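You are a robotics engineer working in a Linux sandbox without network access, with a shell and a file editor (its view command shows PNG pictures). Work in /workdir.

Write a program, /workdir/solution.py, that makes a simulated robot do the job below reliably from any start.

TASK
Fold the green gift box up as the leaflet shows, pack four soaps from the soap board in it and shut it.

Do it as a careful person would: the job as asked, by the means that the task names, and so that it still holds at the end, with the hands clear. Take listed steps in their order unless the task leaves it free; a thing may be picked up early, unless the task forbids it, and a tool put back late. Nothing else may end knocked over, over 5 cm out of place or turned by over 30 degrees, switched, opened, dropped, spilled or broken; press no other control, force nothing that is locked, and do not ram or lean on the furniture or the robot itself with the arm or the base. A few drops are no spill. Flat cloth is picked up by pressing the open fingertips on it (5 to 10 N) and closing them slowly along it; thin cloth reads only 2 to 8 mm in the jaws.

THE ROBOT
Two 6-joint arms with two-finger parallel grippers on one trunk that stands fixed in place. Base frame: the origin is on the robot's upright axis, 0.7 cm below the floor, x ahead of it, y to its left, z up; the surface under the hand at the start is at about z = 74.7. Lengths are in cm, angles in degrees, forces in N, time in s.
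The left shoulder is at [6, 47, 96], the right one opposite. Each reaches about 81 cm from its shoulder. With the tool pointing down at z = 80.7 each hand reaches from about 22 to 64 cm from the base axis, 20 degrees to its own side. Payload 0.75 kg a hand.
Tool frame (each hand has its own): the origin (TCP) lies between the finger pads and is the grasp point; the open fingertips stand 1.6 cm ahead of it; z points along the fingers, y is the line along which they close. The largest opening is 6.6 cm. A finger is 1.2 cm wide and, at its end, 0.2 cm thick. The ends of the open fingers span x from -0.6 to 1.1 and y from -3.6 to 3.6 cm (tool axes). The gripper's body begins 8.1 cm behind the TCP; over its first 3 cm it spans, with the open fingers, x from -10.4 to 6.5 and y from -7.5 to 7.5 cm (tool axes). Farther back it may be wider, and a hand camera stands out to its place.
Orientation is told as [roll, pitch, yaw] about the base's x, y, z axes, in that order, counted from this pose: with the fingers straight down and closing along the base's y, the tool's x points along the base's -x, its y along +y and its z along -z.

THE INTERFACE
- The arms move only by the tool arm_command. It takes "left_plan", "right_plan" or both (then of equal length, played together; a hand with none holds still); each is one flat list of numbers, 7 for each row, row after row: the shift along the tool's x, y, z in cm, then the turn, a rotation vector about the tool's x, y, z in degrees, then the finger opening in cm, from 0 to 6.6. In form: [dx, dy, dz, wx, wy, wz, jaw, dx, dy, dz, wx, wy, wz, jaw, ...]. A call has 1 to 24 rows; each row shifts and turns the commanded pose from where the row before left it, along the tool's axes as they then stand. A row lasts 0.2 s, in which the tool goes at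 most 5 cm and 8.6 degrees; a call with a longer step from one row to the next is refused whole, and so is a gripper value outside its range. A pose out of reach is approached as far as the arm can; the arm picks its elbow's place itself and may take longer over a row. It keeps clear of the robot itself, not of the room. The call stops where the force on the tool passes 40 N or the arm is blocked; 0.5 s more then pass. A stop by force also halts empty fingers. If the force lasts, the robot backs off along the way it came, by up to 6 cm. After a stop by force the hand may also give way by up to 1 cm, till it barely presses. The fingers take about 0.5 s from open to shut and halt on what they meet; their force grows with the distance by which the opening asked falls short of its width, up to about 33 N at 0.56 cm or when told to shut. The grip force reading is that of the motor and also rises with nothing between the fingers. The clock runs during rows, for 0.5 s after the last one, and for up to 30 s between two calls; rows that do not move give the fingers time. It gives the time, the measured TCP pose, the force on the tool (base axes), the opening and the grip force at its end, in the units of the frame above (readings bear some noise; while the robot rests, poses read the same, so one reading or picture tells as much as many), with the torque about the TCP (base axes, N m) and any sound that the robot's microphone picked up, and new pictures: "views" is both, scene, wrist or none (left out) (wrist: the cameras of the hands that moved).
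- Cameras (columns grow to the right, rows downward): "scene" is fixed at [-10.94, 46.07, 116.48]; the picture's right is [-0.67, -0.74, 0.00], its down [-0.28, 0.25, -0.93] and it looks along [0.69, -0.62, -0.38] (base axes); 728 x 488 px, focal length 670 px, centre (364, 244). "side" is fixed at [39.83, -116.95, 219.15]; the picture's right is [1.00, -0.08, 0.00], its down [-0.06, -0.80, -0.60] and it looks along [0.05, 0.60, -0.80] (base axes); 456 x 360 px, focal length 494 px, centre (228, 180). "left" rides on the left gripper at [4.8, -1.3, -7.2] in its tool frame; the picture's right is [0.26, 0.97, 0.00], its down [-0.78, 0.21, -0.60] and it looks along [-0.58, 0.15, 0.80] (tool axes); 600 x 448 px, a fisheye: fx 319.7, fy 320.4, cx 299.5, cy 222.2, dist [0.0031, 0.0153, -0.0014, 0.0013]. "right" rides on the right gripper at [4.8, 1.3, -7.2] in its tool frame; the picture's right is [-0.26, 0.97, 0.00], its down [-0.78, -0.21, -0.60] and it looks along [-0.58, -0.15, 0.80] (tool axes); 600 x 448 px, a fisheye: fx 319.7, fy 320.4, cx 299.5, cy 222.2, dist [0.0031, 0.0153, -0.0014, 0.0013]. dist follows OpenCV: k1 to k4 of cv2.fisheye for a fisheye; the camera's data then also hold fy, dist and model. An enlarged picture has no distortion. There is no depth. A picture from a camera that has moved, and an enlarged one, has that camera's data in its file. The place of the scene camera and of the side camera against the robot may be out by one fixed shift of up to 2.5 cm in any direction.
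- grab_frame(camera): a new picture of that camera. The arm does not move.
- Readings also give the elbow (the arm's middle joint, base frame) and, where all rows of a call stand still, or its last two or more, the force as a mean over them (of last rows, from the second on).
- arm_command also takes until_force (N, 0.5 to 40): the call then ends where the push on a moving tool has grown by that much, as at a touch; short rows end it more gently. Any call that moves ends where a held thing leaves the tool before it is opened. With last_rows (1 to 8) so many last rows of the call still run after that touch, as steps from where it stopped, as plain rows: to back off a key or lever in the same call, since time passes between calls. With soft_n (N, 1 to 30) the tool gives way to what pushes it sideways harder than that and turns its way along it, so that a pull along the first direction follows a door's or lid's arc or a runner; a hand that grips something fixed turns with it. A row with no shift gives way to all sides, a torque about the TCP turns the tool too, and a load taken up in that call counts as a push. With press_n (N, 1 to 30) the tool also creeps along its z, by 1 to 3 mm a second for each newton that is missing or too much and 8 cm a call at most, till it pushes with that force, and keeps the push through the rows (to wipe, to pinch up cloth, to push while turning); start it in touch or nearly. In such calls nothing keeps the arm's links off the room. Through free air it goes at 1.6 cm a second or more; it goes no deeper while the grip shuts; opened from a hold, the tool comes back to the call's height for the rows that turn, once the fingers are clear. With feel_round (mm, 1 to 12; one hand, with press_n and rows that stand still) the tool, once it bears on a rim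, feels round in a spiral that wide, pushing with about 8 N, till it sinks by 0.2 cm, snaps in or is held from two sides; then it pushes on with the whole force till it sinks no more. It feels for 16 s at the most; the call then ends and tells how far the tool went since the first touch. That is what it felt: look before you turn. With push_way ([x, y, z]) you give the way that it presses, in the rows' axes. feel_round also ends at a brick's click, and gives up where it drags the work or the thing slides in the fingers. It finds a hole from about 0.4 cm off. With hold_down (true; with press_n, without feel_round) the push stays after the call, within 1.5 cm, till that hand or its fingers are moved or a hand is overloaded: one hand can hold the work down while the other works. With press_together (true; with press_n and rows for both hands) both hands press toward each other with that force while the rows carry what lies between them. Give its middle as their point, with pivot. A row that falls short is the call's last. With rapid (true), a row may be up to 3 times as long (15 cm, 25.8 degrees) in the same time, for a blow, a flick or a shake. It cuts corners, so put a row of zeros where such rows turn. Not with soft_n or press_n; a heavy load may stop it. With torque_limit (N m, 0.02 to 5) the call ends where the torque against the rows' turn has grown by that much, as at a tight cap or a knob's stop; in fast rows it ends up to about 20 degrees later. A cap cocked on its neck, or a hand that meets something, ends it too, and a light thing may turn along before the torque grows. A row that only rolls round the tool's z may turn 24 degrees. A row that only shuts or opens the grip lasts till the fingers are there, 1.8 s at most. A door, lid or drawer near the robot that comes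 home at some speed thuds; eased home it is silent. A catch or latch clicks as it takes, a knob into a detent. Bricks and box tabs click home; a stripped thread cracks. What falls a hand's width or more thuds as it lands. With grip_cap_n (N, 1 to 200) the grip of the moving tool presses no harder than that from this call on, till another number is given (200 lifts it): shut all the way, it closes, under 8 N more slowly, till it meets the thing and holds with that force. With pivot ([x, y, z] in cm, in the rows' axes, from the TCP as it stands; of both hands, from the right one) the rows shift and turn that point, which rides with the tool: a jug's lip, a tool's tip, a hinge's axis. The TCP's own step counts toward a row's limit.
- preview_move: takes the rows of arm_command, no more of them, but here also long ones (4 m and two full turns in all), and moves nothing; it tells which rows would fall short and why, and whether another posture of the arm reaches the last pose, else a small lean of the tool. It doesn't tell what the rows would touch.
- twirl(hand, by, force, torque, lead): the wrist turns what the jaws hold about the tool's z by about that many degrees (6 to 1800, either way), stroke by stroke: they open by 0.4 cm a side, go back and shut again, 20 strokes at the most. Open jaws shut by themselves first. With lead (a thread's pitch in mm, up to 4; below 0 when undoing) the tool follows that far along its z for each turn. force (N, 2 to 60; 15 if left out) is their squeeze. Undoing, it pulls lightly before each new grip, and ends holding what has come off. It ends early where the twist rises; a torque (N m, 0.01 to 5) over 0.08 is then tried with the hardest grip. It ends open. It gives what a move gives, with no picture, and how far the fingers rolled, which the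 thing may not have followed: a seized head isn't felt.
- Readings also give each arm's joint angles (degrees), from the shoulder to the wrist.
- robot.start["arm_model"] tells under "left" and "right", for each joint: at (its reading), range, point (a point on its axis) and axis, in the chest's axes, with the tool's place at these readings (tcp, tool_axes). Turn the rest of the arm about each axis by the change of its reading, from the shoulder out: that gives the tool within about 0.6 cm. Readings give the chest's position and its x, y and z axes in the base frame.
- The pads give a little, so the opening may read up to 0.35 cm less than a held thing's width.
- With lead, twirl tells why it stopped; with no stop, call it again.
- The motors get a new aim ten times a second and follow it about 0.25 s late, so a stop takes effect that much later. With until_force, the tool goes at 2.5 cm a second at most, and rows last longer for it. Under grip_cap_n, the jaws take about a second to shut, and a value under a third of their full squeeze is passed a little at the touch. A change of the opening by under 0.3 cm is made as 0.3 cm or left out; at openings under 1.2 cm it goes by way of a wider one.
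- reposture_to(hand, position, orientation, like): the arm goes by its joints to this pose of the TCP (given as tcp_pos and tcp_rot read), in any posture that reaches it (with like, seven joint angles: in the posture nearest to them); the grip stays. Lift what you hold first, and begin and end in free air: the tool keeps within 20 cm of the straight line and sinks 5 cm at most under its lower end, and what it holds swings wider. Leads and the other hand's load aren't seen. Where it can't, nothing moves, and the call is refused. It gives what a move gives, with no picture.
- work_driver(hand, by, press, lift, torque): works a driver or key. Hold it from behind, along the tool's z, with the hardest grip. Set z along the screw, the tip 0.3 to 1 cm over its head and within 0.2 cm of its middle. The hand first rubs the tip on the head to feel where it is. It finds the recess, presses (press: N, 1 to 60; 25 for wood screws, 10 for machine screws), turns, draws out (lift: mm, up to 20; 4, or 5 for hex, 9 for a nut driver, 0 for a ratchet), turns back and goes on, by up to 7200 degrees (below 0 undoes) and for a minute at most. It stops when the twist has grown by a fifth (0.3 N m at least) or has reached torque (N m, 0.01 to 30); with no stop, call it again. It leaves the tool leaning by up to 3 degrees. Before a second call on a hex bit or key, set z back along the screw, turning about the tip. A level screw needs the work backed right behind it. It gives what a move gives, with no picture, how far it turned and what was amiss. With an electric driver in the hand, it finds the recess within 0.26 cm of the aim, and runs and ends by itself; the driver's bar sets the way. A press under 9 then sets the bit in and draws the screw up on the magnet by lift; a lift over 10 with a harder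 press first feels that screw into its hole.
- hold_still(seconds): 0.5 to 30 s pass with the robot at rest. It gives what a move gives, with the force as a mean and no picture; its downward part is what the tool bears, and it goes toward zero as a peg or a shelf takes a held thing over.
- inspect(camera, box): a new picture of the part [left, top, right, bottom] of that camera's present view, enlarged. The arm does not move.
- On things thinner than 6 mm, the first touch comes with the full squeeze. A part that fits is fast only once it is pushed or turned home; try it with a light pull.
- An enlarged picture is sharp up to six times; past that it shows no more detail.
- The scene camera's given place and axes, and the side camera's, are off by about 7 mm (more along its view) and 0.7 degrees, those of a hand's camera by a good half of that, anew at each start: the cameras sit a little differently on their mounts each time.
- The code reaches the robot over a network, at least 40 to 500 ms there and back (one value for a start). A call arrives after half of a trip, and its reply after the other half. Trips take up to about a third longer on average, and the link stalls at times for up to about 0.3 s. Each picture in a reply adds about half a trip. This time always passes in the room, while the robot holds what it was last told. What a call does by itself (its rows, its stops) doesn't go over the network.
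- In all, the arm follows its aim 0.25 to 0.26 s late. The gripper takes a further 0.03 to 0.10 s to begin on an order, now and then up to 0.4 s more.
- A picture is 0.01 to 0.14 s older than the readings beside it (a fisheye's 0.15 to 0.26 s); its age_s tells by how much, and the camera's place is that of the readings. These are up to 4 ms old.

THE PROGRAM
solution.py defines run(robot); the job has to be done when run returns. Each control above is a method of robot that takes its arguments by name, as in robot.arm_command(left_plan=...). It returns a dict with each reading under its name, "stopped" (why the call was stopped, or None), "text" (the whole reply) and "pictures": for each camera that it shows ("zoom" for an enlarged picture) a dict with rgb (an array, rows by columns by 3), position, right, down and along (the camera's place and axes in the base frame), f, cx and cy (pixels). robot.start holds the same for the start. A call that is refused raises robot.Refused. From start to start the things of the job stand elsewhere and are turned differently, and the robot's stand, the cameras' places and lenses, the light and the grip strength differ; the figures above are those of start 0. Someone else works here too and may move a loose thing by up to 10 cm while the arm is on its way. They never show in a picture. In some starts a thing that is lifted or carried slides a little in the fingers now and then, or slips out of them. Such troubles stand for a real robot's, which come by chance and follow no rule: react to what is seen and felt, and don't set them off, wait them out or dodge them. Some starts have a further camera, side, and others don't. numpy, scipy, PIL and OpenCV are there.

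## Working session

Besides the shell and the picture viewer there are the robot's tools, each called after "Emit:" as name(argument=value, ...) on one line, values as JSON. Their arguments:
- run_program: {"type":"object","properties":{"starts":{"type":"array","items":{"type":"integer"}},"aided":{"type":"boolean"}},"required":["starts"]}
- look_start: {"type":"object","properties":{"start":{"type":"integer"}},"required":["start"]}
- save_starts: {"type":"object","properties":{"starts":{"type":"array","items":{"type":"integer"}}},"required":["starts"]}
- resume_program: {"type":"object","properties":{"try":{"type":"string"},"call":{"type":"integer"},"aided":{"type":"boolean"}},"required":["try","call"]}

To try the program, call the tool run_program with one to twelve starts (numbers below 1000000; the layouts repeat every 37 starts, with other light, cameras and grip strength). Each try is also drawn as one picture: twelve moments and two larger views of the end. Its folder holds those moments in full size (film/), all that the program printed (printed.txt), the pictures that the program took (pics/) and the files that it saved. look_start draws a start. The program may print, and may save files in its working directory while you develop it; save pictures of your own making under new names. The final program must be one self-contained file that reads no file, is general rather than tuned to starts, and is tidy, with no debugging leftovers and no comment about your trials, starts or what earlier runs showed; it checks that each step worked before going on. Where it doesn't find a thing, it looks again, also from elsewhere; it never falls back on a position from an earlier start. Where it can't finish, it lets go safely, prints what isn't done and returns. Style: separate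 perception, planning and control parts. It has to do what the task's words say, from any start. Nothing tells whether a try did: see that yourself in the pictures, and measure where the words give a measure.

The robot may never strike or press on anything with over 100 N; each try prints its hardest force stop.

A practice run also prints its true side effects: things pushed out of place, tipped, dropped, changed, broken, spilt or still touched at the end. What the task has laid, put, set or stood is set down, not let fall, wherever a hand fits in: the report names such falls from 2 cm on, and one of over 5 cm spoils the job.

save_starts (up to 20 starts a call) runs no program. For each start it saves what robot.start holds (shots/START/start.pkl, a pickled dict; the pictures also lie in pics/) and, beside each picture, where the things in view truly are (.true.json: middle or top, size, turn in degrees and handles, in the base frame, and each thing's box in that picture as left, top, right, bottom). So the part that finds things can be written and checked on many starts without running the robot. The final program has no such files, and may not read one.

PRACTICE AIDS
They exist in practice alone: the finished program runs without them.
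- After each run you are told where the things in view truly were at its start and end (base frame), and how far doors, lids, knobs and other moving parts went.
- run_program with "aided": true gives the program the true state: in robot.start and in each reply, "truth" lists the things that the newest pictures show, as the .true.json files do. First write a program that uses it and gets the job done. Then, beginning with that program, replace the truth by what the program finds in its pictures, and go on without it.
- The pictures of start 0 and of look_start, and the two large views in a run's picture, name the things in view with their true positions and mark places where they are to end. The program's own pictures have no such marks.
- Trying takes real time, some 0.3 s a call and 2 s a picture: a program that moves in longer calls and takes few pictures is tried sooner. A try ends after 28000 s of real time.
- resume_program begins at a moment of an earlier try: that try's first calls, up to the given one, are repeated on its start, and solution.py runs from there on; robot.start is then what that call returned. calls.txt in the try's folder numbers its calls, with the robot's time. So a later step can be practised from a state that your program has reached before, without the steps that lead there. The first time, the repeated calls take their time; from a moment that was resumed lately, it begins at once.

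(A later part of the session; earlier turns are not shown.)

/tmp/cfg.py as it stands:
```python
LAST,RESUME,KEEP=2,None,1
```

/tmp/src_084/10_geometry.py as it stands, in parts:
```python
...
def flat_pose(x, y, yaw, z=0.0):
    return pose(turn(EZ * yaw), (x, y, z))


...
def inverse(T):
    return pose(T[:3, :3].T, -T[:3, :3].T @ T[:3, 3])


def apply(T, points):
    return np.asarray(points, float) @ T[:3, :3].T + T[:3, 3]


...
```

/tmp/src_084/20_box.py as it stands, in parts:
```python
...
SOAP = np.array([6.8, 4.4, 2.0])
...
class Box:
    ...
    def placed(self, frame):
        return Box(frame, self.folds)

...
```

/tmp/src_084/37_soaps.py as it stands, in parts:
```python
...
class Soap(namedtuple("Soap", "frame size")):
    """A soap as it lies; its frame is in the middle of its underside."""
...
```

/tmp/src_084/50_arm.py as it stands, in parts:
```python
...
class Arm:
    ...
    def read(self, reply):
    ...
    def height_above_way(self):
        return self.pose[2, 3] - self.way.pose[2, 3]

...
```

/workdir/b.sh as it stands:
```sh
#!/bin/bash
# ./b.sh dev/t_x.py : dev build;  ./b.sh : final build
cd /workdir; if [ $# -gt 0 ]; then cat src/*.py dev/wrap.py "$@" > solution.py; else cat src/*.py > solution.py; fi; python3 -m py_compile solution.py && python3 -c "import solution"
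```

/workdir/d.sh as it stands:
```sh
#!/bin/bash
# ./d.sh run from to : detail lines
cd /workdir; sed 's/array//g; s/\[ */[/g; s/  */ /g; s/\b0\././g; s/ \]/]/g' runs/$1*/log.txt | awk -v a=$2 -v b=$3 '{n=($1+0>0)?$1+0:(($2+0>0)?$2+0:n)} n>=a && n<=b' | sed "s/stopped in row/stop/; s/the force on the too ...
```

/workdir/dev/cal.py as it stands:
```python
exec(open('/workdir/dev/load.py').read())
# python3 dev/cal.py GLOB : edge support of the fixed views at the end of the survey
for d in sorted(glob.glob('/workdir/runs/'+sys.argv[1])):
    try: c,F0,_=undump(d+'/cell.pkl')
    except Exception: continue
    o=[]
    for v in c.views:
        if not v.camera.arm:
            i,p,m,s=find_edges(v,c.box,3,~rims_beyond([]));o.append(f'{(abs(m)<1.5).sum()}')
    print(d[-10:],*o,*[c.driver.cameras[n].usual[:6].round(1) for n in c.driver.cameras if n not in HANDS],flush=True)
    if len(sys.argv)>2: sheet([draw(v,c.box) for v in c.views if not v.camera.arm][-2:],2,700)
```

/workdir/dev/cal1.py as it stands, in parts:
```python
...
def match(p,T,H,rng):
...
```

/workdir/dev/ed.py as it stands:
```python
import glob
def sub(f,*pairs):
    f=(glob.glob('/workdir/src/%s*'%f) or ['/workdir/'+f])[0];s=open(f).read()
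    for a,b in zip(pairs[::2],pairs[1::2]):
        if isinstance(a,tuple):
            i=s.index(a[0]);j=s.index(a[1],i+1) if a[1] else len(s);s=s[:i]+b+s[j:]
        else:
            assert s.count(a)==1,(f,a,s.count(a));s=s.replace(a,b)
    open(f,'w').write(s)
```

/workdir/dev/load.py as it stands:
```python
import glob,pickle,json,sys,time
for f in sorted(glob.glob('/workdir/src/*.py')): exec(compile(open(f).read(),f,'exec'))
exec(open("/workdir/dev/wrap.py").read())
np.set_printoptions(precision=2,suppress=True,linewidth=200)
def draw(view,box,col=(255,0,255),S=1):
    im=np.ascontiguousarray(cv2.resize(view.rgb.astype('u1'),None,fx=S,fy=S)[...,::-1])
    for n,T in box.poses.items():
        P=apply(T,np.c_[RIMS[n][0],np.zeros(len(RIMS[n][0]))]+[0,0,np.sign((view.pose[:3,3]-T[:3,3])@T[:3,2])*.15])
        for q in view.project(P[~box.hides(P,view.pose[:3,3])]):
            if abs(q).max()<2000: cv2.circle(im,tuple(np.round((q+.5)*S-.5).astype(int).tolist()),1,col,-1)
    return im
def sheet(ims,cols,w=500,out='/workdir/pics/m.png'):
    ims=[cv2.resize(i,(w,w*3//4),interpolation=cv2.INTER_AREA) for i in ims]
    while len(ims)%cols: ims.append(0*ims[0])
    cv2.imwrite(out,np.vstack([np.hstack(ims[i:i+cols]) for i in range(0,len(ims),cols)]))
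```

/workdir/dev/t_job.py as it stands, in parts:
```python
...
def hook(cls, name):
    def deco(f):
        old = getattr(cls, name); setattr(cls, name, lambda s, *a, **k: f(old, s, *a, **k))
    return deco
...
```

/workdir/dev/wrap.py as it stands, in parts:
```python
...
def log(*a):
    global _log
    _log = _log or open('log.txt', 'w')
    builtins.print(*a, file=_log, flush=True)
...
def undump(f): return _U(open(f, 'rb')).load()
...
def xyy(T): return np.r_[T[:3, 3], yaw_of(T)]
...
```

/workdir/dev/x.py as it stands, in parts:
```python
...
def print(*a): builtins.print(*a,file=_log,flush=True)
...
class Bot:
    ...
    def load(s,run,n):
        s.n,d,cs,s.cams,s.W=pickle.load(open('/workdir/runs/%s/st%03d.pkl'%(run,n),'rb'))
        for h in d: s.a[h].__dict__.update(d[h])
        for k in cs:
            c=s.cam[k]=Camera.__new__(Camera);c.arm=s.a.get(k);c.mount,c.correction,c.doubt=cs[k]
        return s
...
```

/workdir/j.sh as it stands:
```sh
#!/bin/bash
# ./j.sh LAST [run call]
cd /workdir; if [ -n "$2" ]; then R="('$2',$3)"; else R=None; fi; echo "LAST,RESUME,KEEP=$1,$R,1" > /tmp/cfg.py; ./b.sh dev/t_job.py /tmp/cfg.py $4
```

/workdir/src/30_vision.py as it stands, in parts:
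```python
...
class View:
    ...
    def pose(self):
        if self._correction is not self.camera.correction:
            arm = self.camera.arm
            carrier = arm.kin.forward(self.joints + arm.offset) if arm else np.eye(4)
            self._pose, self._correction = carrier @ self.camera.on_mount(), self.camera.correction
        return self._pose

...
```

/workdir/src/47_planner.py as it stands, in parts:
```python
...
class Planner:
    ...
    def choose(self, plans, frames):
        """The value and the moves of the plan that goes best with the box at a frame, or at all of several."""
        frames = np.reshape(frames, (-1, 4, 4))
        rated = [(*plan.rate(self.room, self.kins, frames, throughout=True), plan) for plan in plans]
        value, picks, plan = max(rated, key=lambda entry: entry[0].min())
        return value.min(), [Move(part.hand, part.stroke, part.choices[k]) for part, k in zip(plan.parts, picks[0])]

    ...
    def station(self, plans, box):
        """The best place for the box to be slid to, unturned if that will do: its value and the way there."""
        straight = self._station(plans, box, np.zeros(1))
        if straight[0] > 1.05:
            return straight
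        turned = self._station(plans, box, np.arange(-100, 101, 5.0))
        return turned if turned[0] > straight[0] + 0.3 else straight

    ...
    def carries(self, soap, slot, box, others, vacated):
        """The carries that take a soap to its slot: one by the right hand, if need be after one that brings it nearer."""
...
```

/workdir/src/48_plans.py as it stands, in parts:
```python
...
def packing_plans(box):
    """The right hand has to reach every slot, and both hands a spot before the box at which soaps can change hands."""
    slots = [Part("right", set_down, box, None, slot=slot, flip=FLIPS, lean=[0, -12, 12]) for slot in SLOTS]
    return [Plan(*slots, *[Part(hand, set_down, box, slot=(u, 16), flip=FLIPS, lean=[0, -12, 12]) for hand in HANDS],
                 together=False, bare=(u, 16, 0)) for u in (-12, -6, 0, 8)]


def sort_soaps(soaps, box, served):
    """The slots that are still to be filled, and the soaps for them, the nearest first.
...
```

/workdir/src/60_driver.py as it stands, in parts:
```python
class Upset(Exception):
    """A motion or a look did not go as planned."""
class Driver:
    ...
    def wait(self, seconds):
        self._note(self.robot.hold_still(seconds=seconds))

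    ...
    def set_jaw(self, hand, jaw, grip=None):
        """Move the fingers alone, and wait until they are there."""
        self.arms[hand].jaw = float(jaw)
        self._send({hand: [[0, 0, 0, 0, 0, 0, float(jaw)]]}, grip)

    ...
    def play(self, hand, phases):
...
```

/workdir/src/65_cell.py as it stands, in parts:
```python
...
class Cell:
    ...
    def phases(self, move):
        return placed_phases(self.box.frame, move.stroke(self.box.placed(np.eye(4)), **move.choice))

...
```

Emit:
run_program(starts=[37,38,41,44,46,64], aided=true)

```text
start 37: the program ran to its end; ended at 315 s after 165 calls; force stops 0; side effects: none; picture: runs/092_start37/film.png
truly, at the start (base frame, cm): green gift box middle [52.2, -22.2, 75.1], turned -165.0 degrees; soap middle [45.3, 19.5, 76.7], turned 131.0 degrees; green gift box inside top [52.2, -22.3, 75.2], turned -165.0 degrees; soap middle [39.3, 14.8, 76.7], turned 135.0 degrees; soap middle [50.1, 25.4, 76.7], turned 136.0 degrees; soap middle [34.4, 8.9, 76.7], turned 132.0 degrees; green gift box right front ear middle [37.4, -14.9, 75.1], turned to -0.0 degrees (shut 90.0, open 0.0); soap board middle [42.3, 17.1, 75.3], turned 134.0 degrees; green gift box right side middle [40.2, -25.3, 75.1], turned to 0.0 degrees (shut 90.0, open 0.0); green gift box wall top middle [48.6, -8.6, 75.1], turned to -0.0 degrees (shut 90.0, open 0.0); green gift box inner wall middle [47.8, -5.7, 75.1], turned to -0.0 degrees (shut 90.0, open 0.0); green gift box front wall middle [49.4, -11.6, 75.1], turned to -0.0 degrees (shut 90.0, open 0.0); green gift box right back ear middle [42.9, -35.7, 75.1], turned to 0.0 degrees (shut 90.0, open 0.0); green gift box left front ear middle [61.4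, -8.6, 75.1], turned to -0.0 degrees (shut 90.0, open 0.0); green gift box back wall middle [55.0, -32.7, 75.1], turned to -0.0 degrees (shut 90.0, open 0.0); green gift box left side middle [64.2, -19.0, 75.1], turned to 0.0 degrees (shut 90.0, open 0.0)
truly, at the end (base frame, cm): green gift box middle [52.2, -22.2, 75.1], turned -165.0 degrees; soap middle [39.2, 14.8, 76.7], turned 135.0 degrees; green gift box inside top [52.2, -22.3, 75.2], turned -165.0 degrees; soap middle [34.4, 8.8, 76.7], turned 133.0 degrees; soap middle [45.4, 19.5, 76.7], turned 131.0 degrees; soap middle [50.2, 25.4, 76.7], turned 137.0 degrees; green gift box right back ear middle [42.9, -35.7, 75.1], turned to 0.0 degrees (shut 90.0, open 0.0); green gift box right lid wing middle [46.7, -46.0, 75.1], turned to 0.0 degrees (shut 90.0, open 0.0); green gift box right side middle [40.2, -25.3, 75.1], turned to 0.0 degrees (shut 90.0, open 0.0); green gift box lid middle [57.6, -42.8, 75.1], turned to 0.0 degrees (shut 90.0, open 0.0); green gift box back wall middle [55.0, -32.7, 75.1], turned to -0.0 degrees (shut 90.0, open 0.0); soap board middle [42.3, 17.1, 75.3], turned 134.0 degrees; green gift box lid flap middle [60.1, -52.4, 75.1], turned to 0.0 degrees (shut 90.0, open 0.0); green gift box right front ear middle [37.4, -14.9, 75.1], turned to -0.0 degrees (shut 90.0, open 0.0)
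truly, parts that move: green gift box right front ear turns from 90 (shut) to 0 (open) degrees: -0 at the start, -0 to -0 on the way, -0 at the end; green gift box right side turns from 90 (shut) to 0 (open) degrees: 0 at the start, 0 to 0 on the way, 0 at the end; green gift box wall top turns from 90 (shut) to 0 (open) degrees: -0 at the start, -0 to -0 on the way, -0 at the end; green gift box inner wall turns from 90 (shut) to 0 (open) degrees: -0 at the start, -0 to -0 on the way, -0 at the end; green gift box front wall turns from 90 (shut) to 0 (open) degrees: -0 at the start, -0 to -0 on the way, -0 at the end; green gift box right back ear turns from 90 (shut) to 0 (open) degrees: 0 at the start, 0 to 0 on the way, 0 at the end; green gift box left front ear turns from 90 (shut) to 0 (open) degrees: -0 at the start, -0 to -0 on the way, -0 at the end; green gift box back wall turns from 90 (shut) to 0 (open) degrees: -0 at the start, -0 to -0 on the way, -0 at the end

start 38: the program ran to its end; ended at 344 s after 168 calls; force stops 0; side effects: none; picture: runs/092_start38/film.png
truly, at the start (base frame, cm): green gift box middle [46.8, -15.2, 74.2], turned 160.0 degrees; soap middle [40.1, 18.5, 75.8], turned 116.0 degrees; green gift box inside top [46.8, -15.4, 74.3], turned 160.0 degrees; soap middle [53.8, 25.0, 75.8], turned 117.0 degrees; soap middle [47.3, 21.0, 75.8], turned 112.0 degrees; soap middle [33.6, 14.5, 75.8], turned 113.0 degrees; soap board middle [43.7, 19.8, 74.4], turned 115.0 degrees; green gift box right side middle [35.2, -11.0, 74.2], turned to 0.0 degrees (shut 90.0, open 0.0); green gift box right front ear middle [38.9, -0.9, 74.2], turned to -0.0 degrees (shut 90.0, open 0.0); green gift box right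 back ear middle [31.5, -21.1, 74.2], turned to 0.0 degrees (shut 90.0, open 0.0); green gift box front wall middle [50.6, -5.0, 74.2], turned to -0.0 degrees (shut 90.0, open 0.0); green gift box inner wall middle [52.7, 0.8, 74.2], turned to -0.0 degrees (shut 90.0, open 0.0); green gift box back wall middle [43.1, -25.5, 74.2], turned to -0.0 degrees (shut 90.0, open 0.0); green gift box wall top middle [51.7, -2.1, 74.2], turned to -0.0 degrees (shut 90.0, open 0.0); green gift box right lid wing middle [28.7, -31.7, 74.2], turned to 0.0 degrees (shut 90.0, open 0.0); green gift box lid middle [39.5, -35.3, 74.2], turned to -0.0 degrees (shut 90.0, open 0.0)
truly, at the end (base frame, cm): green gift box middle [46.8, -15.2, 74.2], turned 160.0 degrees; soap middle [33.5, 14.5, 75.8], turned 113.0 degrees; green gift box inside top [46.8, -15.4, 74.3], turned 160.0 degrees; soap middle [47.3, 21.0, 75.8], turned 112.0 degrees; soap middle [40.0, 18.4, 75.8], turned 116.0 degrees; soap middle [54.0, 24.9, 75.8], turned 117.0 degrees; green gift box lid flap middle [36.1, -44.6, 74.2], turned to 0.0 degrees (shut 90.0, open 0.0); green gift box lid middle [39.5, -35.3, 74.2], turned to -0.0 degrees (shut 90.0, open 0.0); green gift box right lid wing middle [28.7, -31.7, 74.2], turned to 0.0 degrees (shut 90.0, open 0.0); green gift box left lid wing middle [50.0, -39.5, 74.2], turned to 0.0 degrees (shut 90.0, open 0.0); green gift box back wall middle [43.1, -25.5, 74.2], turned to -0.0 degrees (shut 90.0, open 0.0); green gift box right back ear middle [31.5, -21.1, 74.2], turned to 0.0 degrees (shut 90.0, open 0.0); green gift box left back ear middle [54.8, -29.6, 74.2], turned to 0.0 degrees (shut 90.0, open 0.0); soap board middle [43.7, 19.8, 74.4], turned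 115.0 degrees
truly, parts that move: green gift box right side turns from 90 (shut) to 0 (open) degrees: 0 at the start, 0 to 0 on the way, 0 at the end; green gift box right front ear turns from 90 (shut) to 0 (open) degrees: -0 at the start, -0 to -0 on the way, -0 at the end; green gift box right back ear turns from 90 (shut) to 0 (open) degrees: 0 at the start, 0 to 0 on the way, 0 at the end; green gift box front wall turns from 90 (shut) to 0 (open) degrees: -0 at the start, -0 to -0 on the way, -0 at the end; green gift box inner wall turns from 90 (shut) to 0 (open) degrees: -0 at the start, -0 to -0 on the way, -0 at the end; green gift box back wall turns from 90 (shut) to 0 (open) degrees: -0 at the start, -0 to -0 on the way, -0 at the end; green gift box wall top turns from 90 (shut) to 0 (open) degrees: -0 at the start, -0 to -0 on the way, -0 at the end; green gift box right lid wing turns from 90 (shut) to 0 (open) degrees: 0 at the start, 0 to 0 on the way, 0 at the end

start 41: the program ran to its end; ended at 428 s after 176 calls; force stops 0; side effects: none; picture: runs/092_start41/film.png
truly, at the start (base frame, cm): green gift box middle [42.7, -7.5, 73.4], turned 177.0 degrees; soap middle [38.5, 33.1, 75.1], turned -148.0 degrees; green gift box inside top [42.7, -7.6, 73.6], turned 177.0 degrees; soap middle [47.3, 20.7, 75.1], turned -147.0 degrees; soap middle [42.3, 26.4, 75.1], turned -144.0 degrees; soap middle [33.5, 38.8, 75.1], turned -143.0 degrees; soap board middle [40.4, 29.7, 73.7], turned -145.0 degrees; green gift box right side middle [30.3, -6.8, 73.4], turned to 0.0 degrees (shut 90.0, open 0.0); green gift box right front ear middle [30.9, 4.0, 73.4], turned to -0.0 degrees (shut 90.0, open 0.0); green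 gift box right back ear middle [29.7, -17.5, 73.4], turned to 0.0 degrees (shut 90.0, open 0.0); green gift box inner wall middle [43.7, 9.6, 73.4], turned to -0.0 degrees (shut 90.0, open 0.0); green gift box wall top middle [43.5, 6.5, 73.4], turned to -0.0 degrees (shut 90.0, open 0.0); green gift box front wall middle [43.3, 3.4, 73.4], turned to -0.0 degrees (shut 90.0, open 0.0); green gift box back wall middle [42.0, -18.4, 73.4], turned to -0.0 degrees (shut 90.0, open 0.0); green gift box right lid wing middle [30.1, -28.5, 73.4], turned to 0.0 degrees (shut 90.0, open 0.0); green gift box left side middle [55.1, -8.2, 73.4], turned to 0.0 degrees (shut 90.0, open 0.0)
truly, at the end (base frame, cm): green gift box middle [42.7, -7.5, 73.4], turned 177.0 degrees; soap middle [42.4, 26.3, 75.1], turned -144.0 degrees; green gift box inside top [42.7, -7.6, 73.6], turned 177.0 degrees; soap middle [33.5, 38.7, 75.1], turned -143.0 degrees; soap middle [47.4, 20.7, 75.1], turned -146.0 degrees; soap middle [38.6, 33.1, 75.1], turned -147.0 degrees; green gift box lid flap middle [40.9, -38.7, 73.4], turned to 0.0 degrees (shut 90.0, open 0.0); green gift box right lid wing middle [30.1, -28.5, 73.4], turned to 0.0 degrees (shut 90.0, open 0.0); soap board middle [40.4, 29.7, 73.7], turned -145.0 degrees; green gift box lid middle [41.4, -28.8, 73.4], turned to 0.0 degrees (shut 90.0, open 0.0); green gift box left lid wing middle [52.7, -29.8, 73.4], turned to 0.0 degrees (shut 90.0, open 0.0); green gift box right back ear middle [29.7, -17.5, 73.4], turned to 0.0 degrees (shut 90.0, open 0.0); green gift box back wall middle [42.0, -18.4, 73.4], turned to -0.0 degrees (shut 90.0, open 0.0)
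truly, parts that move: green gift box right side turns from 90 (shut) to 0 (open) degrees: 0 at the start, 0 to 0 on the way, 0 at the end; green gift box right front ear turns from 90 (shut) to 0 (open) degrees: -0 at the start, -0 to -0 on the way, -0 at the end; green gift box right back ear turns from 90 (shut) to 0 (open) degrees: 0 at the start, 0 to 0 on the way, 0 at the end; green gift box inner wall turns from 90 (shut) to 0 (open) degrees: -0 at the start, -0 to -0 on the way, -0 at the end; green gift box wall top turns from 90 (shut) to 0 (open) degrees: -0 at the start, -0 to -0 on the way, -0 at the end; green gift box front wall turns from 90 (shut) to 0 (open) degrees: -0 at the start, -0 to -0 on the way, -0 at the end; green gift box back wall turns from 90 (shut) to 0 (open) degrees: -0 at the start, -0 to -0 on the way, -0 at the end; green gift box right lid wing turns from 90 (shut) to 0 (open) degrees: 0 at the start, 0 to 0 on the way, 0 at the end

start 44: the program ran to its end; ended at 389 s after 179 calls; force stops 0; side effects: none; picture: runs/092_start44/film.png
truly, at the start (base frame, cm): green gift box middle [49.2, -16.9, 73.8], turned -177.0 degrees; soap middle [58.6, 12.8, 75.5], turned 94.0 degrees; green gift box inside top [49.2, -17.1, 74.0], turned -177.0 degrees; soap middle [35.8, 11.4, 75.5], turned 90.0 degrees; soap middle [51.0, 11.8, 75.5], turned 89.0 degrees; soap middle [43.4, 12.4, 75.5], turned 93.0 degrees; green gift box right front ear middle [36.3, -6.8, 73.8], turned to -0.0 degrees (shut 90.0, open 0.0); green gift box right side middle [36.8, -17.6, 73.8], turned to 0.0 degrees (shut 90.0, open 0.0); soap board middle [47.2, 12.1, 74.1], turned 92.0 degrees; green gift box inner wall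 middle [48.3, 0.1, 73.8], turned to -0.0 degrees (shut 90.0, open 0.0); green gift box right back ear middle [37.3, -28.3, 73.8], turned to 0.0 degrees (shut 90.0, open 0.0); green gift box front wall middle [48.6, -6.0, 73.8], turned to -0.0 degrees (shut 90.0, open 0.0); green gift box wall top middle [48.5, -2.9, 73.8], turned to -0.0 degrees (shut 90.0, open 0.0); green gift box back wall middle [49.7, -27.9, 73.8], turned to -0.0 degrees (shut 90.0, open 0.0)
truly, at the end (base frame, cm): green gift box middle [49.2, -16.9, 73.8], turned -177.0 degrees; soap middle [50.9, 11.8, 75.5], turned 88.0 degrees; green gift box inside top [49.2, -17.1, 74.0], turned -177.0 degrees; soap middle [43.5, 12.3, 75.5], turned 93.0 degrees; soap middle [58.5, 12.9, 75.5], turned 93.0 degrees; soap middle [35.9, 11.3, 75.5], turned 89.0 degrees; green gift box right lid wing middle [38.9, -39.1, 73.8], turned to 0.0 degrees (shut 90.0, open 0.0); green gift box right back ear middle [37.3, -28.3, 73.8], turned to 0.0 degrees (shut 90.0, open 0.0); green gift box lid flap middle [50.7, -48.2, 73.8], turned to 0.0 degrees (shut 90.0, open 0.0); green gift box lid middle [50.2, -38.3, 73.8], turned to 0.0 degrees (shut 90.0, open 0.0); green gift box back wall middle [49.7, -27.9, 73.8], turned to -0.0 degrees (shut 90.0, open 0.0); green gift box right side middle [36.8, -17.6, 73.8], turned to 0.0 degrees (shut 90.0, open 0.0)
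truly, parts that move: green gift box right front ear turns from 90 (shut) to 0 (open) degrees: -0 at the start, -0 to -0 on the way, -0 at the end; green gift box right side turns from 90 (shut) to 0 (open) degrees: 0 at the start, 0 to 0 on the way, 0 at the end; green gift box inner wall turns from 90 (shut) to 0 (open) degrees: -0 at the start, -0 to -0 on the way, -0 at the end; green gift box right back ear turns from 90 (shut) to 0 (open) degrees: 0 at the start, 0 to 0 on the way, 0 at the end; green gift box front wall turns from 90 (shut) to 0 (open) degrees: -0 at the start, -0 to -0 on the way, -0 at the end; green gift box wall top turns from 90 (shut) to 0 (open) degrees: -0 at the start, -0 to -0 on the way, -0 at the end; green gift box back wall turns from 90 (shut) to 0 (open) degrees: -0 at the start, -0 to -0 on the way, -0 at the end; green gift box right lid wing turns from 90 (shut) to 0 (open) degrees: 0 at the start, 0 to 0 on the way, 0 at the end

start 46: the program ran to its end; ended at 336 s after 154 calls; force stops 0; side effects: none; picture: runs/092_start46/film.png
truly, at the start (base frame, cm): green gift box middle [36.2, -20.9, 74.6], turned 148.0 degrees; soap middle [54.6, 5.6, 76.2], turned 30.0 degrees; green gift box inside top [36.1, -21.0, 74.7], turned 148.0 degrees; soap middle [47.5, 19.1, 76.2], turned 29.0 degrees; soap middle [50.4, 12.0, 76.2], turned 25.0 degrees; soap middle [43.3, 25.4, 76.2], turned 26.0 degrees; green gift box front wall middle [42.0, -11.6, 74.6], turned to -0.0 degrees (shut 90.0, open 0.0); green gift box wall top middle [43.6, -9.0, 74.6], turned to -0.0 degrees (shut 90.0, open 0.0); green gift box inner wall middle [45.2, -6.4, 74.6], turned to -0.0 degrees (shut 90.0, open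 0.0); green gift box right front ear middle [31.3, -5.2, 74.6], turned to -0.0 degrees (shut 90.0, open 0.0); green gift box right side middle [25.6, -14.3, 74.6], turned to -0.0 degrees (shut 90.0, open 0.0); green gift box left front ear middle [52.4, -18.3, 74.6], turned to -0.0 degrees (shut 90.0, open 0.0); green gift box left side middle [46.7, -27.4, 74.6], turned to -0.0 degrees (shut 90.0, open 0.0); soap board middle [48.9, 15.5, 74.8], turned 28.0 degrees; green gift box back wall middle [30.4, -30.2, 74.6], turned to -0.0 degrees (shut 90.0, open 0.0); green gift box right back ear middle [20.0, -23.5, 74.6], turned to 0.0 degrees (shut 90.0, open 0.0)
truly, at the end (base frame, cm): green gift box middle [36.2, -20.9, 74.6], turned 148.0 degrees; soap middle [50.5, 11.9, 76.2], turned 24.0 degrees; green gift box inside top [36.1, -21.0, 74.7], turned 148.0 degrees; soap middle [43.2, 25.4, 76.2], turned 26.0 degrees; soap middle [47.6, 19.2, 76.2], turned 28.0 degrees; soap middle [54.6, 5.6, 76.2], turned 30.0 degrees; green gift box left lid wing middle [34.4, -45.3, 74.6], turned to 0.0 degrees (shut 90.0, open 0.0); green gift box lid middle [24.9, -39.0, 74.6], turned to -0.0 degrees (shut 90.0, open 0.0); green gift box lid flap middle [19.7, -47.5, 74.6], turned to 0.0 degrees (shut 90.0, open 0.0); green gift box left back ear middle [41.0, -36.6, 74.6], turned to 0.0 degrees (shut 90.0, open 0.0); green gift box back wall middle [30.4, -30.2, 74.6], turned to -0.0 degrees (shut 90.0, open 0.0); green gift box right lid wing middle [15.1, -33.3, 74.6], turned to 0.0 degrees (shut 90.0, open 0.0); green gift box right back ear middle [20.0, -23.5, 74.6], turned to 0.0 degrees (shut 90.0, open 0.0); green gift box left side middle [46.7, -27.4, 74.6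], turned to -0.0 degrees (shut 90.0, open 0.0); green gift box right side middle [25.6, -14.3, 74.6], turned to -0.0 degrees (shut 90.0, open 0.0)
truly, parts that move: green gift box front wall turns from 90 (shut) to 0 (open) degrees: -0 at the start, -0 to -0 on the way, -0 at the end; green gift box wall top turns from 90 (shut) to 0 (open) degrees: -0 at the start, -0 to -0 on the way, -0 at the end; green gift box inner wall turns from 90 (shut) to 0 (open) degrees: -0 at the start, -0 to -0 on the way, -0 at the end; green gift box right front ear turns from 90 (shut) to 0 (open) degrees: -0 at the start, -0 to -0 on the way, -0 at the end; green gift box right side turns from 90 (shut) to 0 (open) degrees: -0 at the start, -0 to -0 on the way, -0 at the end; green gift box left front ear turns from 90 (shut) to 0 (open) degrees: -0 at the start, -0 to -0 on the way, -0 at the end; green gift box left side turns from 90 (shut) to 0 (open) degrees: -0 at the start, -0 to -0 on the way, -0 at the end; green gift box back wall turns from 90 (shut) to 0 (open) degrees: -0 at the start, -0 to -0 on the way, -0 at the end

start 64: the program ran to its end; ended at 453 s after 187 calls; force stops 0; side effects: none; picture: runs/092_start64/film.png
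truly, at the start (base frame, cm): green gift box middle [41.7, -25.2, 74.0], turned -175.0 degrees; soap middle [41.7, 3.5, 75.6], turned -161.0 degrees; green gift box inside top [41.7, -25.4, 74.1], turned -175.0 degrees; soap middle [32.7, 24.4, 75.6], turned -157.0 degrees; soap middle [38.2, 10.3, 75.6], turned -158.0 degrees; soap middle [36.2, 17.7, 75.6], turned -162.0 degrees; green gift box back wall middle [42.7, -36.1, 74.0], turned to -0.0 degrees (shut 90.0, open 0.0); green gift box left side middle [54.1, -24.0, 74.0], turned to 0.0 degrees (shut 90.0, open 0.0); green gift box front wall middle [40.6, -14.3, 74.0], turned to -0.0 degrees (shut 90.0, open 0.0); green gift box right side middle [29.3, -26.4, 74.0], turned to 0.0 degrees (shut 90.0, open 0.0); green gift box wall top middle [40.4, -11.3, 74.0], turned to -0.0 degrees (shut 90.0, open 0.0); green gift box left back ear middle [55.1, -34.7, 74.0], turned to 0.0 degrees (shut 90.0, open 0.0); green gift box right back ear middle [30.4, -37.1, 74.0], turned to 0.0 degrees (shut 90.0, open 0.0); green gift box left front ear middle [53.0, -13.3, 74.0], turned to -0.0 degrees (shut 90.0, open 0.0); green gift box right front ear middle [28.3, -15.7, 74.0], turned to -0.0 degrees (shut 90.0, open 0.0); green gift box inner wall middle [40.1, -8.2, 74.0], turned to -0.0 degrees (shut 90.0, open 0.0)
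truly, at the end (base frame, cm): green gift box middle [41.7, -25.2, 74.0], turned -175.0 degrees; soap middle [38.8, 4.2, 75.6], turned -161.0 degrees; green gift box inside top [41.7, -25.4, 74.1], turned -175.0 degrees; soap middle [32.7, 24.4, 75.6], turned -157.0 degrees; soap middle [38.2, 10.3, 75.6], turned -158.0 degrees; soap middle [36.2, 17.7, 75.6], turned -162.0 degrees; green gift box right lid wing middle [32.5, -47.9, 74.0], turned to 0.0 degrees (shut 90.0, open 0.0); green gift box right back ear middle [30.4, -37.1, 74.0], turned to 0.0 degrees (shut 90.0, open 0.0); green gift box lid middle [43.7, -46.5, 74.0], turned to 0.0 degrees (shut 90.0, open 0.0); green gift box back wall middle [42.7, -36.1, 74.0], turned to -0.0 degrees (shut 90.0, open 0.0); green gift box lid flap middle [44.7, -56.4, 74.0], turned to 0.0 degrees (shut 90.0, open 0.0); green gift box right side middle [29.3, -26.4, 74.0], turned to 0.0 degrees (shut 90.0, open 0.0); green gift box left lid wing middle [55.0, -45.7, 74.0], turned to 0.0 degrees (shut 90.0, open 0.0); green gift box left back ear middle [55.1, -34.7, 74.0], turned to 0.0 degrees (shut 90.0, open 0.0); green gift box right front ear middle [28.3, -15.7, 74.0], turned to -0.0 degrees (shut 90.0, open 0.0)
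truly, parts that move: green gift box back wall turns from 90 (shut) to 0 (open) degrees: -0 at the start, -0 to -0 on the way, -0 at the end; green gift box left side turns from 90 (shut) to 0 (open) degrees: 0 at the start, 0 to 0 on the way, 0 at the end; green gift box front wall turns from 90 (shut) to 0 (open) degrees: -0 at the start, -0 to -0 on the way, -0 at the end; green gift box right side turns from 90 (shut) to 0 (open) degrees: 0 at the start, 0 to 0 on the way, 0 at the end; green gift box wall top turns from 90 (shut) to 0 (open) degrees: -0 at the start, -0 to -0 on the way, -0 at the end; green gift box left back ear turns from 90 (shut) to 0 (open) degrees: 0 at the start, 0 to 0 on the way, 0 at the end; green gift box right back ear turns from 90 (shut) to 0 (open) degrees: 0 at the start, 0 to 0 on the way, 0 at the end; green gift box left front ear turns from 90 (shut) to 0 (open) degrees: -0 at the start, -0 to -0 on the way, -0 at the end
```

```bash
cd /workdir && python3 - <<'E'
import re,glob,numpy as np
for d in sorted(glob.glob('runs/092*')):
    o='';k=0
    for l in open(d+'/log.txt'):
        if l.startswith('CARRY'): o+=' |'+l.split()[2][0]+re.search(r"lean': (-?\d+)",l)[1];k=0
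        if l.startswith('SOAP '):
            a=[np.array(x.split(),float) for x in re.findall(r'\[(.*?)\]',l)];o+=' %.1f'%np.hypot(*a[1][:2])+'e'+re.search(r'ev (\S+)',l)[1][1:]+('MOVED' if np.hypot(*a[2][:2])>1.2 else '');k+=1
        elif k>=2 and re.match(r' +\d+ \w at',l):
            k+=1
            if k in(3,4): o+=' F'+re.search(r'F \[(.*?)\]',l)[1].split()[2]
        if l.startswith('RECOVER'): o+=' R'+l[-25:-1]
    print(d[-2:],o.replace(' 0.',' .'))
E
timeout 100 python3 dev/cal.py '092*'
```

```text
37  |l0 .2e.40 .3e.36 F3 F4 |l0 .2e.40 .3e.36 F4 F4 |l0 .3e.40 .3e.37 F3 F3 |l0 .4e.40 .4e.37 F3 F3
38  |l0 .2e.36 .2e.32 F3 F2 |l0 .1e.37 .1e.34 F2 F2 |l0 .1e.38 .1e.34 F3 F3 |l0 .1e.37 .1e.35 F2 F2
41  |l0 .1e.40 .1e.38 F3 F3 |l0 .2e.40 .2e.40 F4 F2 |l0 .2e.40 .2e.38 F3 F2 |l0 .2e.40 .2e.40 F4 F3
44  |l12 .2e.39 .2e.35 F3 F3 |l0 .2e.40 .2e.37 F2 F3 |l36 .2e.38 .2e.36 F3 F4 |l0 .1e.40 .2e.40 F3 F3 |r-36 .1e.40 .1e.32 F3 F4
46  |l0 .1e.40 .1e.38 F2 F3 |l0 .4e.40 .3e.39 F3 F3 |l0 .3e.40 .3e.39 F3 F2
64  |l0 .2e.38 .2e.36 F2 F2 |r-24 .1e.40 2.6e.00MOVED Rs not where it should be F-3 F-3 |l0 .2e.38 .2e.34 F3 F10 Rs come down on something
92_start37 128 179 133 171 [-0.7  0.7  0.2 -0.7 -0.3 -0.2] [-1.5  0.5  0.3 -0.4 -0.3 -0.4]
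92_start38 173 184 162 189 [-3.2  1.3 -2.3 -0.  -0.1 -0.1] [ 0.9  0.5 -0.7 -0.1  0.8  0.3]
92_start41 151 189 175 178 [0.3 0.9 0.4 0.9 0.1 0.2] [-0.2  0.5  1.1  0.2  0.7  0.4]
92_start44 173 167 185 122 [1.7 1.4 0.9 0.1 0.  0.4] [ 1.2 -0.4  1.8  0.4  0.2  0.2]
92_start46 140 129 138 145 [ 1.5 -0.   1.5 -0.4 -0.2  0. ] [ 2.8  0.3  0.5  0.2 -0.1 -0.5]
92_start64 164 187 11 147 [ 1.1 -0.4  0.5 -0.3  0.2  0.2] [-1.1  1.3 -0.5  0.   0.1  0. ]
```

```bash
cd /workdir && ./d.sh 092_start64 172 190 170 | tail -12; grep -A4 "^SOAP " runs/092_start4[14]/log.txt | grep " at " | sed 's/.* e \[/[/' | awk '{printf "%s ", $0}' | sed 's/gap [^[]*//g; s/F \[[^]]*\]//g; s/B=\[[^]]*\]//g; s/  */ /g; s/0\././g' | cut -c1-600
```

```text
 178 l at [-.2 35.8 9.8] e [-.3 .2 -.] F [-6 7 0] gap 6.14 /6.0 .1 B=[41.7 -25.2 5.6]
SOAP 179 left [-. .1 . .] [.1 .2 .1] ev .38 was [.1 .1 .1]
 180 l at [-.3 35.8 3.8] e [-.3 . .] F [1 -2 2] gap 6.14 /6.0 .0 
SOAP 181 left [-.1 . . .] [. .2 .1] ev .34 was [.1 .2 .1]
 182 l at [-.2 35.8 2.1] e [-.2 -. .1] F [1 -3 3] gap 6.14 /6.0 .1 
 183 l at [-.2 35.8 1.7] e [-.1 . .3] F [-2 3 10] gap 6.1 /6.0 .0 
RECOVER 183 x: a finger has come down on something
END 183 real 484
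 184 l at [-.3 36. 1.6] e [-.1 .2 -.6] F [5 -6 -3] gap 6.44 /6.6 .2 
 185 l at [-.2 36. 10.6] e [-.1 .1 -.6] F [-2 2 -4] gap 6.44 /6.6 .0 
 186 l at [1.3 64.4 28.2] e [.2 .2 .4] F [6 -3 2] gap 6.44 /6.6 .0 B=[41.7 -25.2 5.5]
 187 l at [-4.8 72.2 31.] e [.3 -.1 .4] F [6 -2 2] gap 6.44 /6.6 .0 
[-.1 -.1 . ] [ . -.2 .1] [ .1 -.2 .1] [-. -.1 -.1] [-.2 -.1 -.5] [.2 . .1] [.2 . .1] [.2 .1 .1] [.1 .1 . ] [.1 . . ] [-. -. -.2] [-.1 -.1 -. ] [-.1 -.1 -. ] [-.1 -.1 -.2] [-.2 -.1 -.9] [.1 .1 .1] [.1 .1 .1] [.1 .1 .1] [.1 .1 .1] [ . .1 -. ] [-.1 . -.3] [-.1 -.1 -.2] [-.1 -. -.2] [-.1 -. -.4] [-.3 .1 -1.2] [.1 . .1] [ .1 -. .1] [ .1 -. .2] [-. .1 -.2] [-. .1 -.5] [-. -. .1] [-. . .] [ . -. .1] [ .1 -.1 .1] [-.2 . -1. ] [ .1 -.1 .4] [ .1 -. .3] [ .1 -. .4] [. .1 . ] [ . .1 -.1] [-.1 -.1 -.2] [-.1 -. -.2] [-. . -.1] [ .1 .2 -.1] [-.3 -.2 -1.6] 
```

```bash
cd /workdir && python3 - <<'E'
import sys;sys.path.insert(0,'dev')
from ed import sub
sub('70','''            if arm.force[2] > 9 and arm.height_above_way() > 0.3:
                raise Upset("a finger has come down on something")
            self.driver.play(hand, [phase])
''','''            self.driver.play(hand, [phase])
            if arm.force[2] > 7 and arm.pose[2, 3] > phases[3].ways[0].pose[2, 3] + 1:
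                raise Upset("a finger has come down on something")
''')
E
cat > dev/pk.py <<'E'
exec(open('/workdir/dev/load.py').read())
# python3 dev/pk.py GLOB.. : packing station and carries from the stored state at step 13
for d in [d for a in sys.argv[1:] for d in sorted(glob.glob('/workdir/runs/'+a))]:
    m=re.search(r'STEP 13 (\d+)',open(d+'/log.txt').read())
    if not m: continue
    J,_,_=undump(d+'/st%04d.pkl'%int(m[1]));c0,F0,truth=undump(d+'/cell.pkl');c=J.cell;P=Planner(c0.room,{h:a.kin for h,a in c.arms.items()});W=c0.box.frame@inverse(F0)
    box=c.box;plans=packing_plans(box);v=P.choose(plans,box.frame)[0];o=f'{v:.1f}'
    if v<=1:
        b,path=P.station(plans,box)
        if b>=v+.3: box=box.placed(path[-1]);o+=f'>{b:.1f}'
    S=[Soap(flat_pose(*apply(W,t['centre'])[:2],t['yaw'],c0.room.table+.75),SOAP) for t in truth if t['name']=='soap'];slots,S=sort_soaps(S,box,set())
    for k,(s,slot) in enumerate(zip(S,slots)):
        o+=' |'+','.join(x.hand[0]+'/'.join(str(a) for a in list(x.choice.values())[1:])+(str(xyy(x.place)[:2].astype(int)) if i==0 else '') for i,x in enumerate(P.carries(s,slot,box,S[k+1:],[x.frame for x in S[:k]])))
    print(d[-2:],xyy(box.frame)[[0,1,3]].astype(int),o,flush=True)
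E
cat > dev/t_abort.py <<'E'
_n = [0]
@hook(Driver, 'pinch')
def _(old, s, hand, *a):
    _n[0] += 1
    if _n[0] == 1:
        s.set_jaw(hand, 0, 200); s.wait(6)
        if s.arms[hand].gap < 0.95: raise Upset('test abort')
    return old(s, hand, *a)
E
./j.sh 9 "" "" dev/t_abort.py; (timeout 1500 python3 dev/pk.py '090*' '087*' '081*' > /tmp/pk.txt 2>&1 &)
```

```text
(no output)
```

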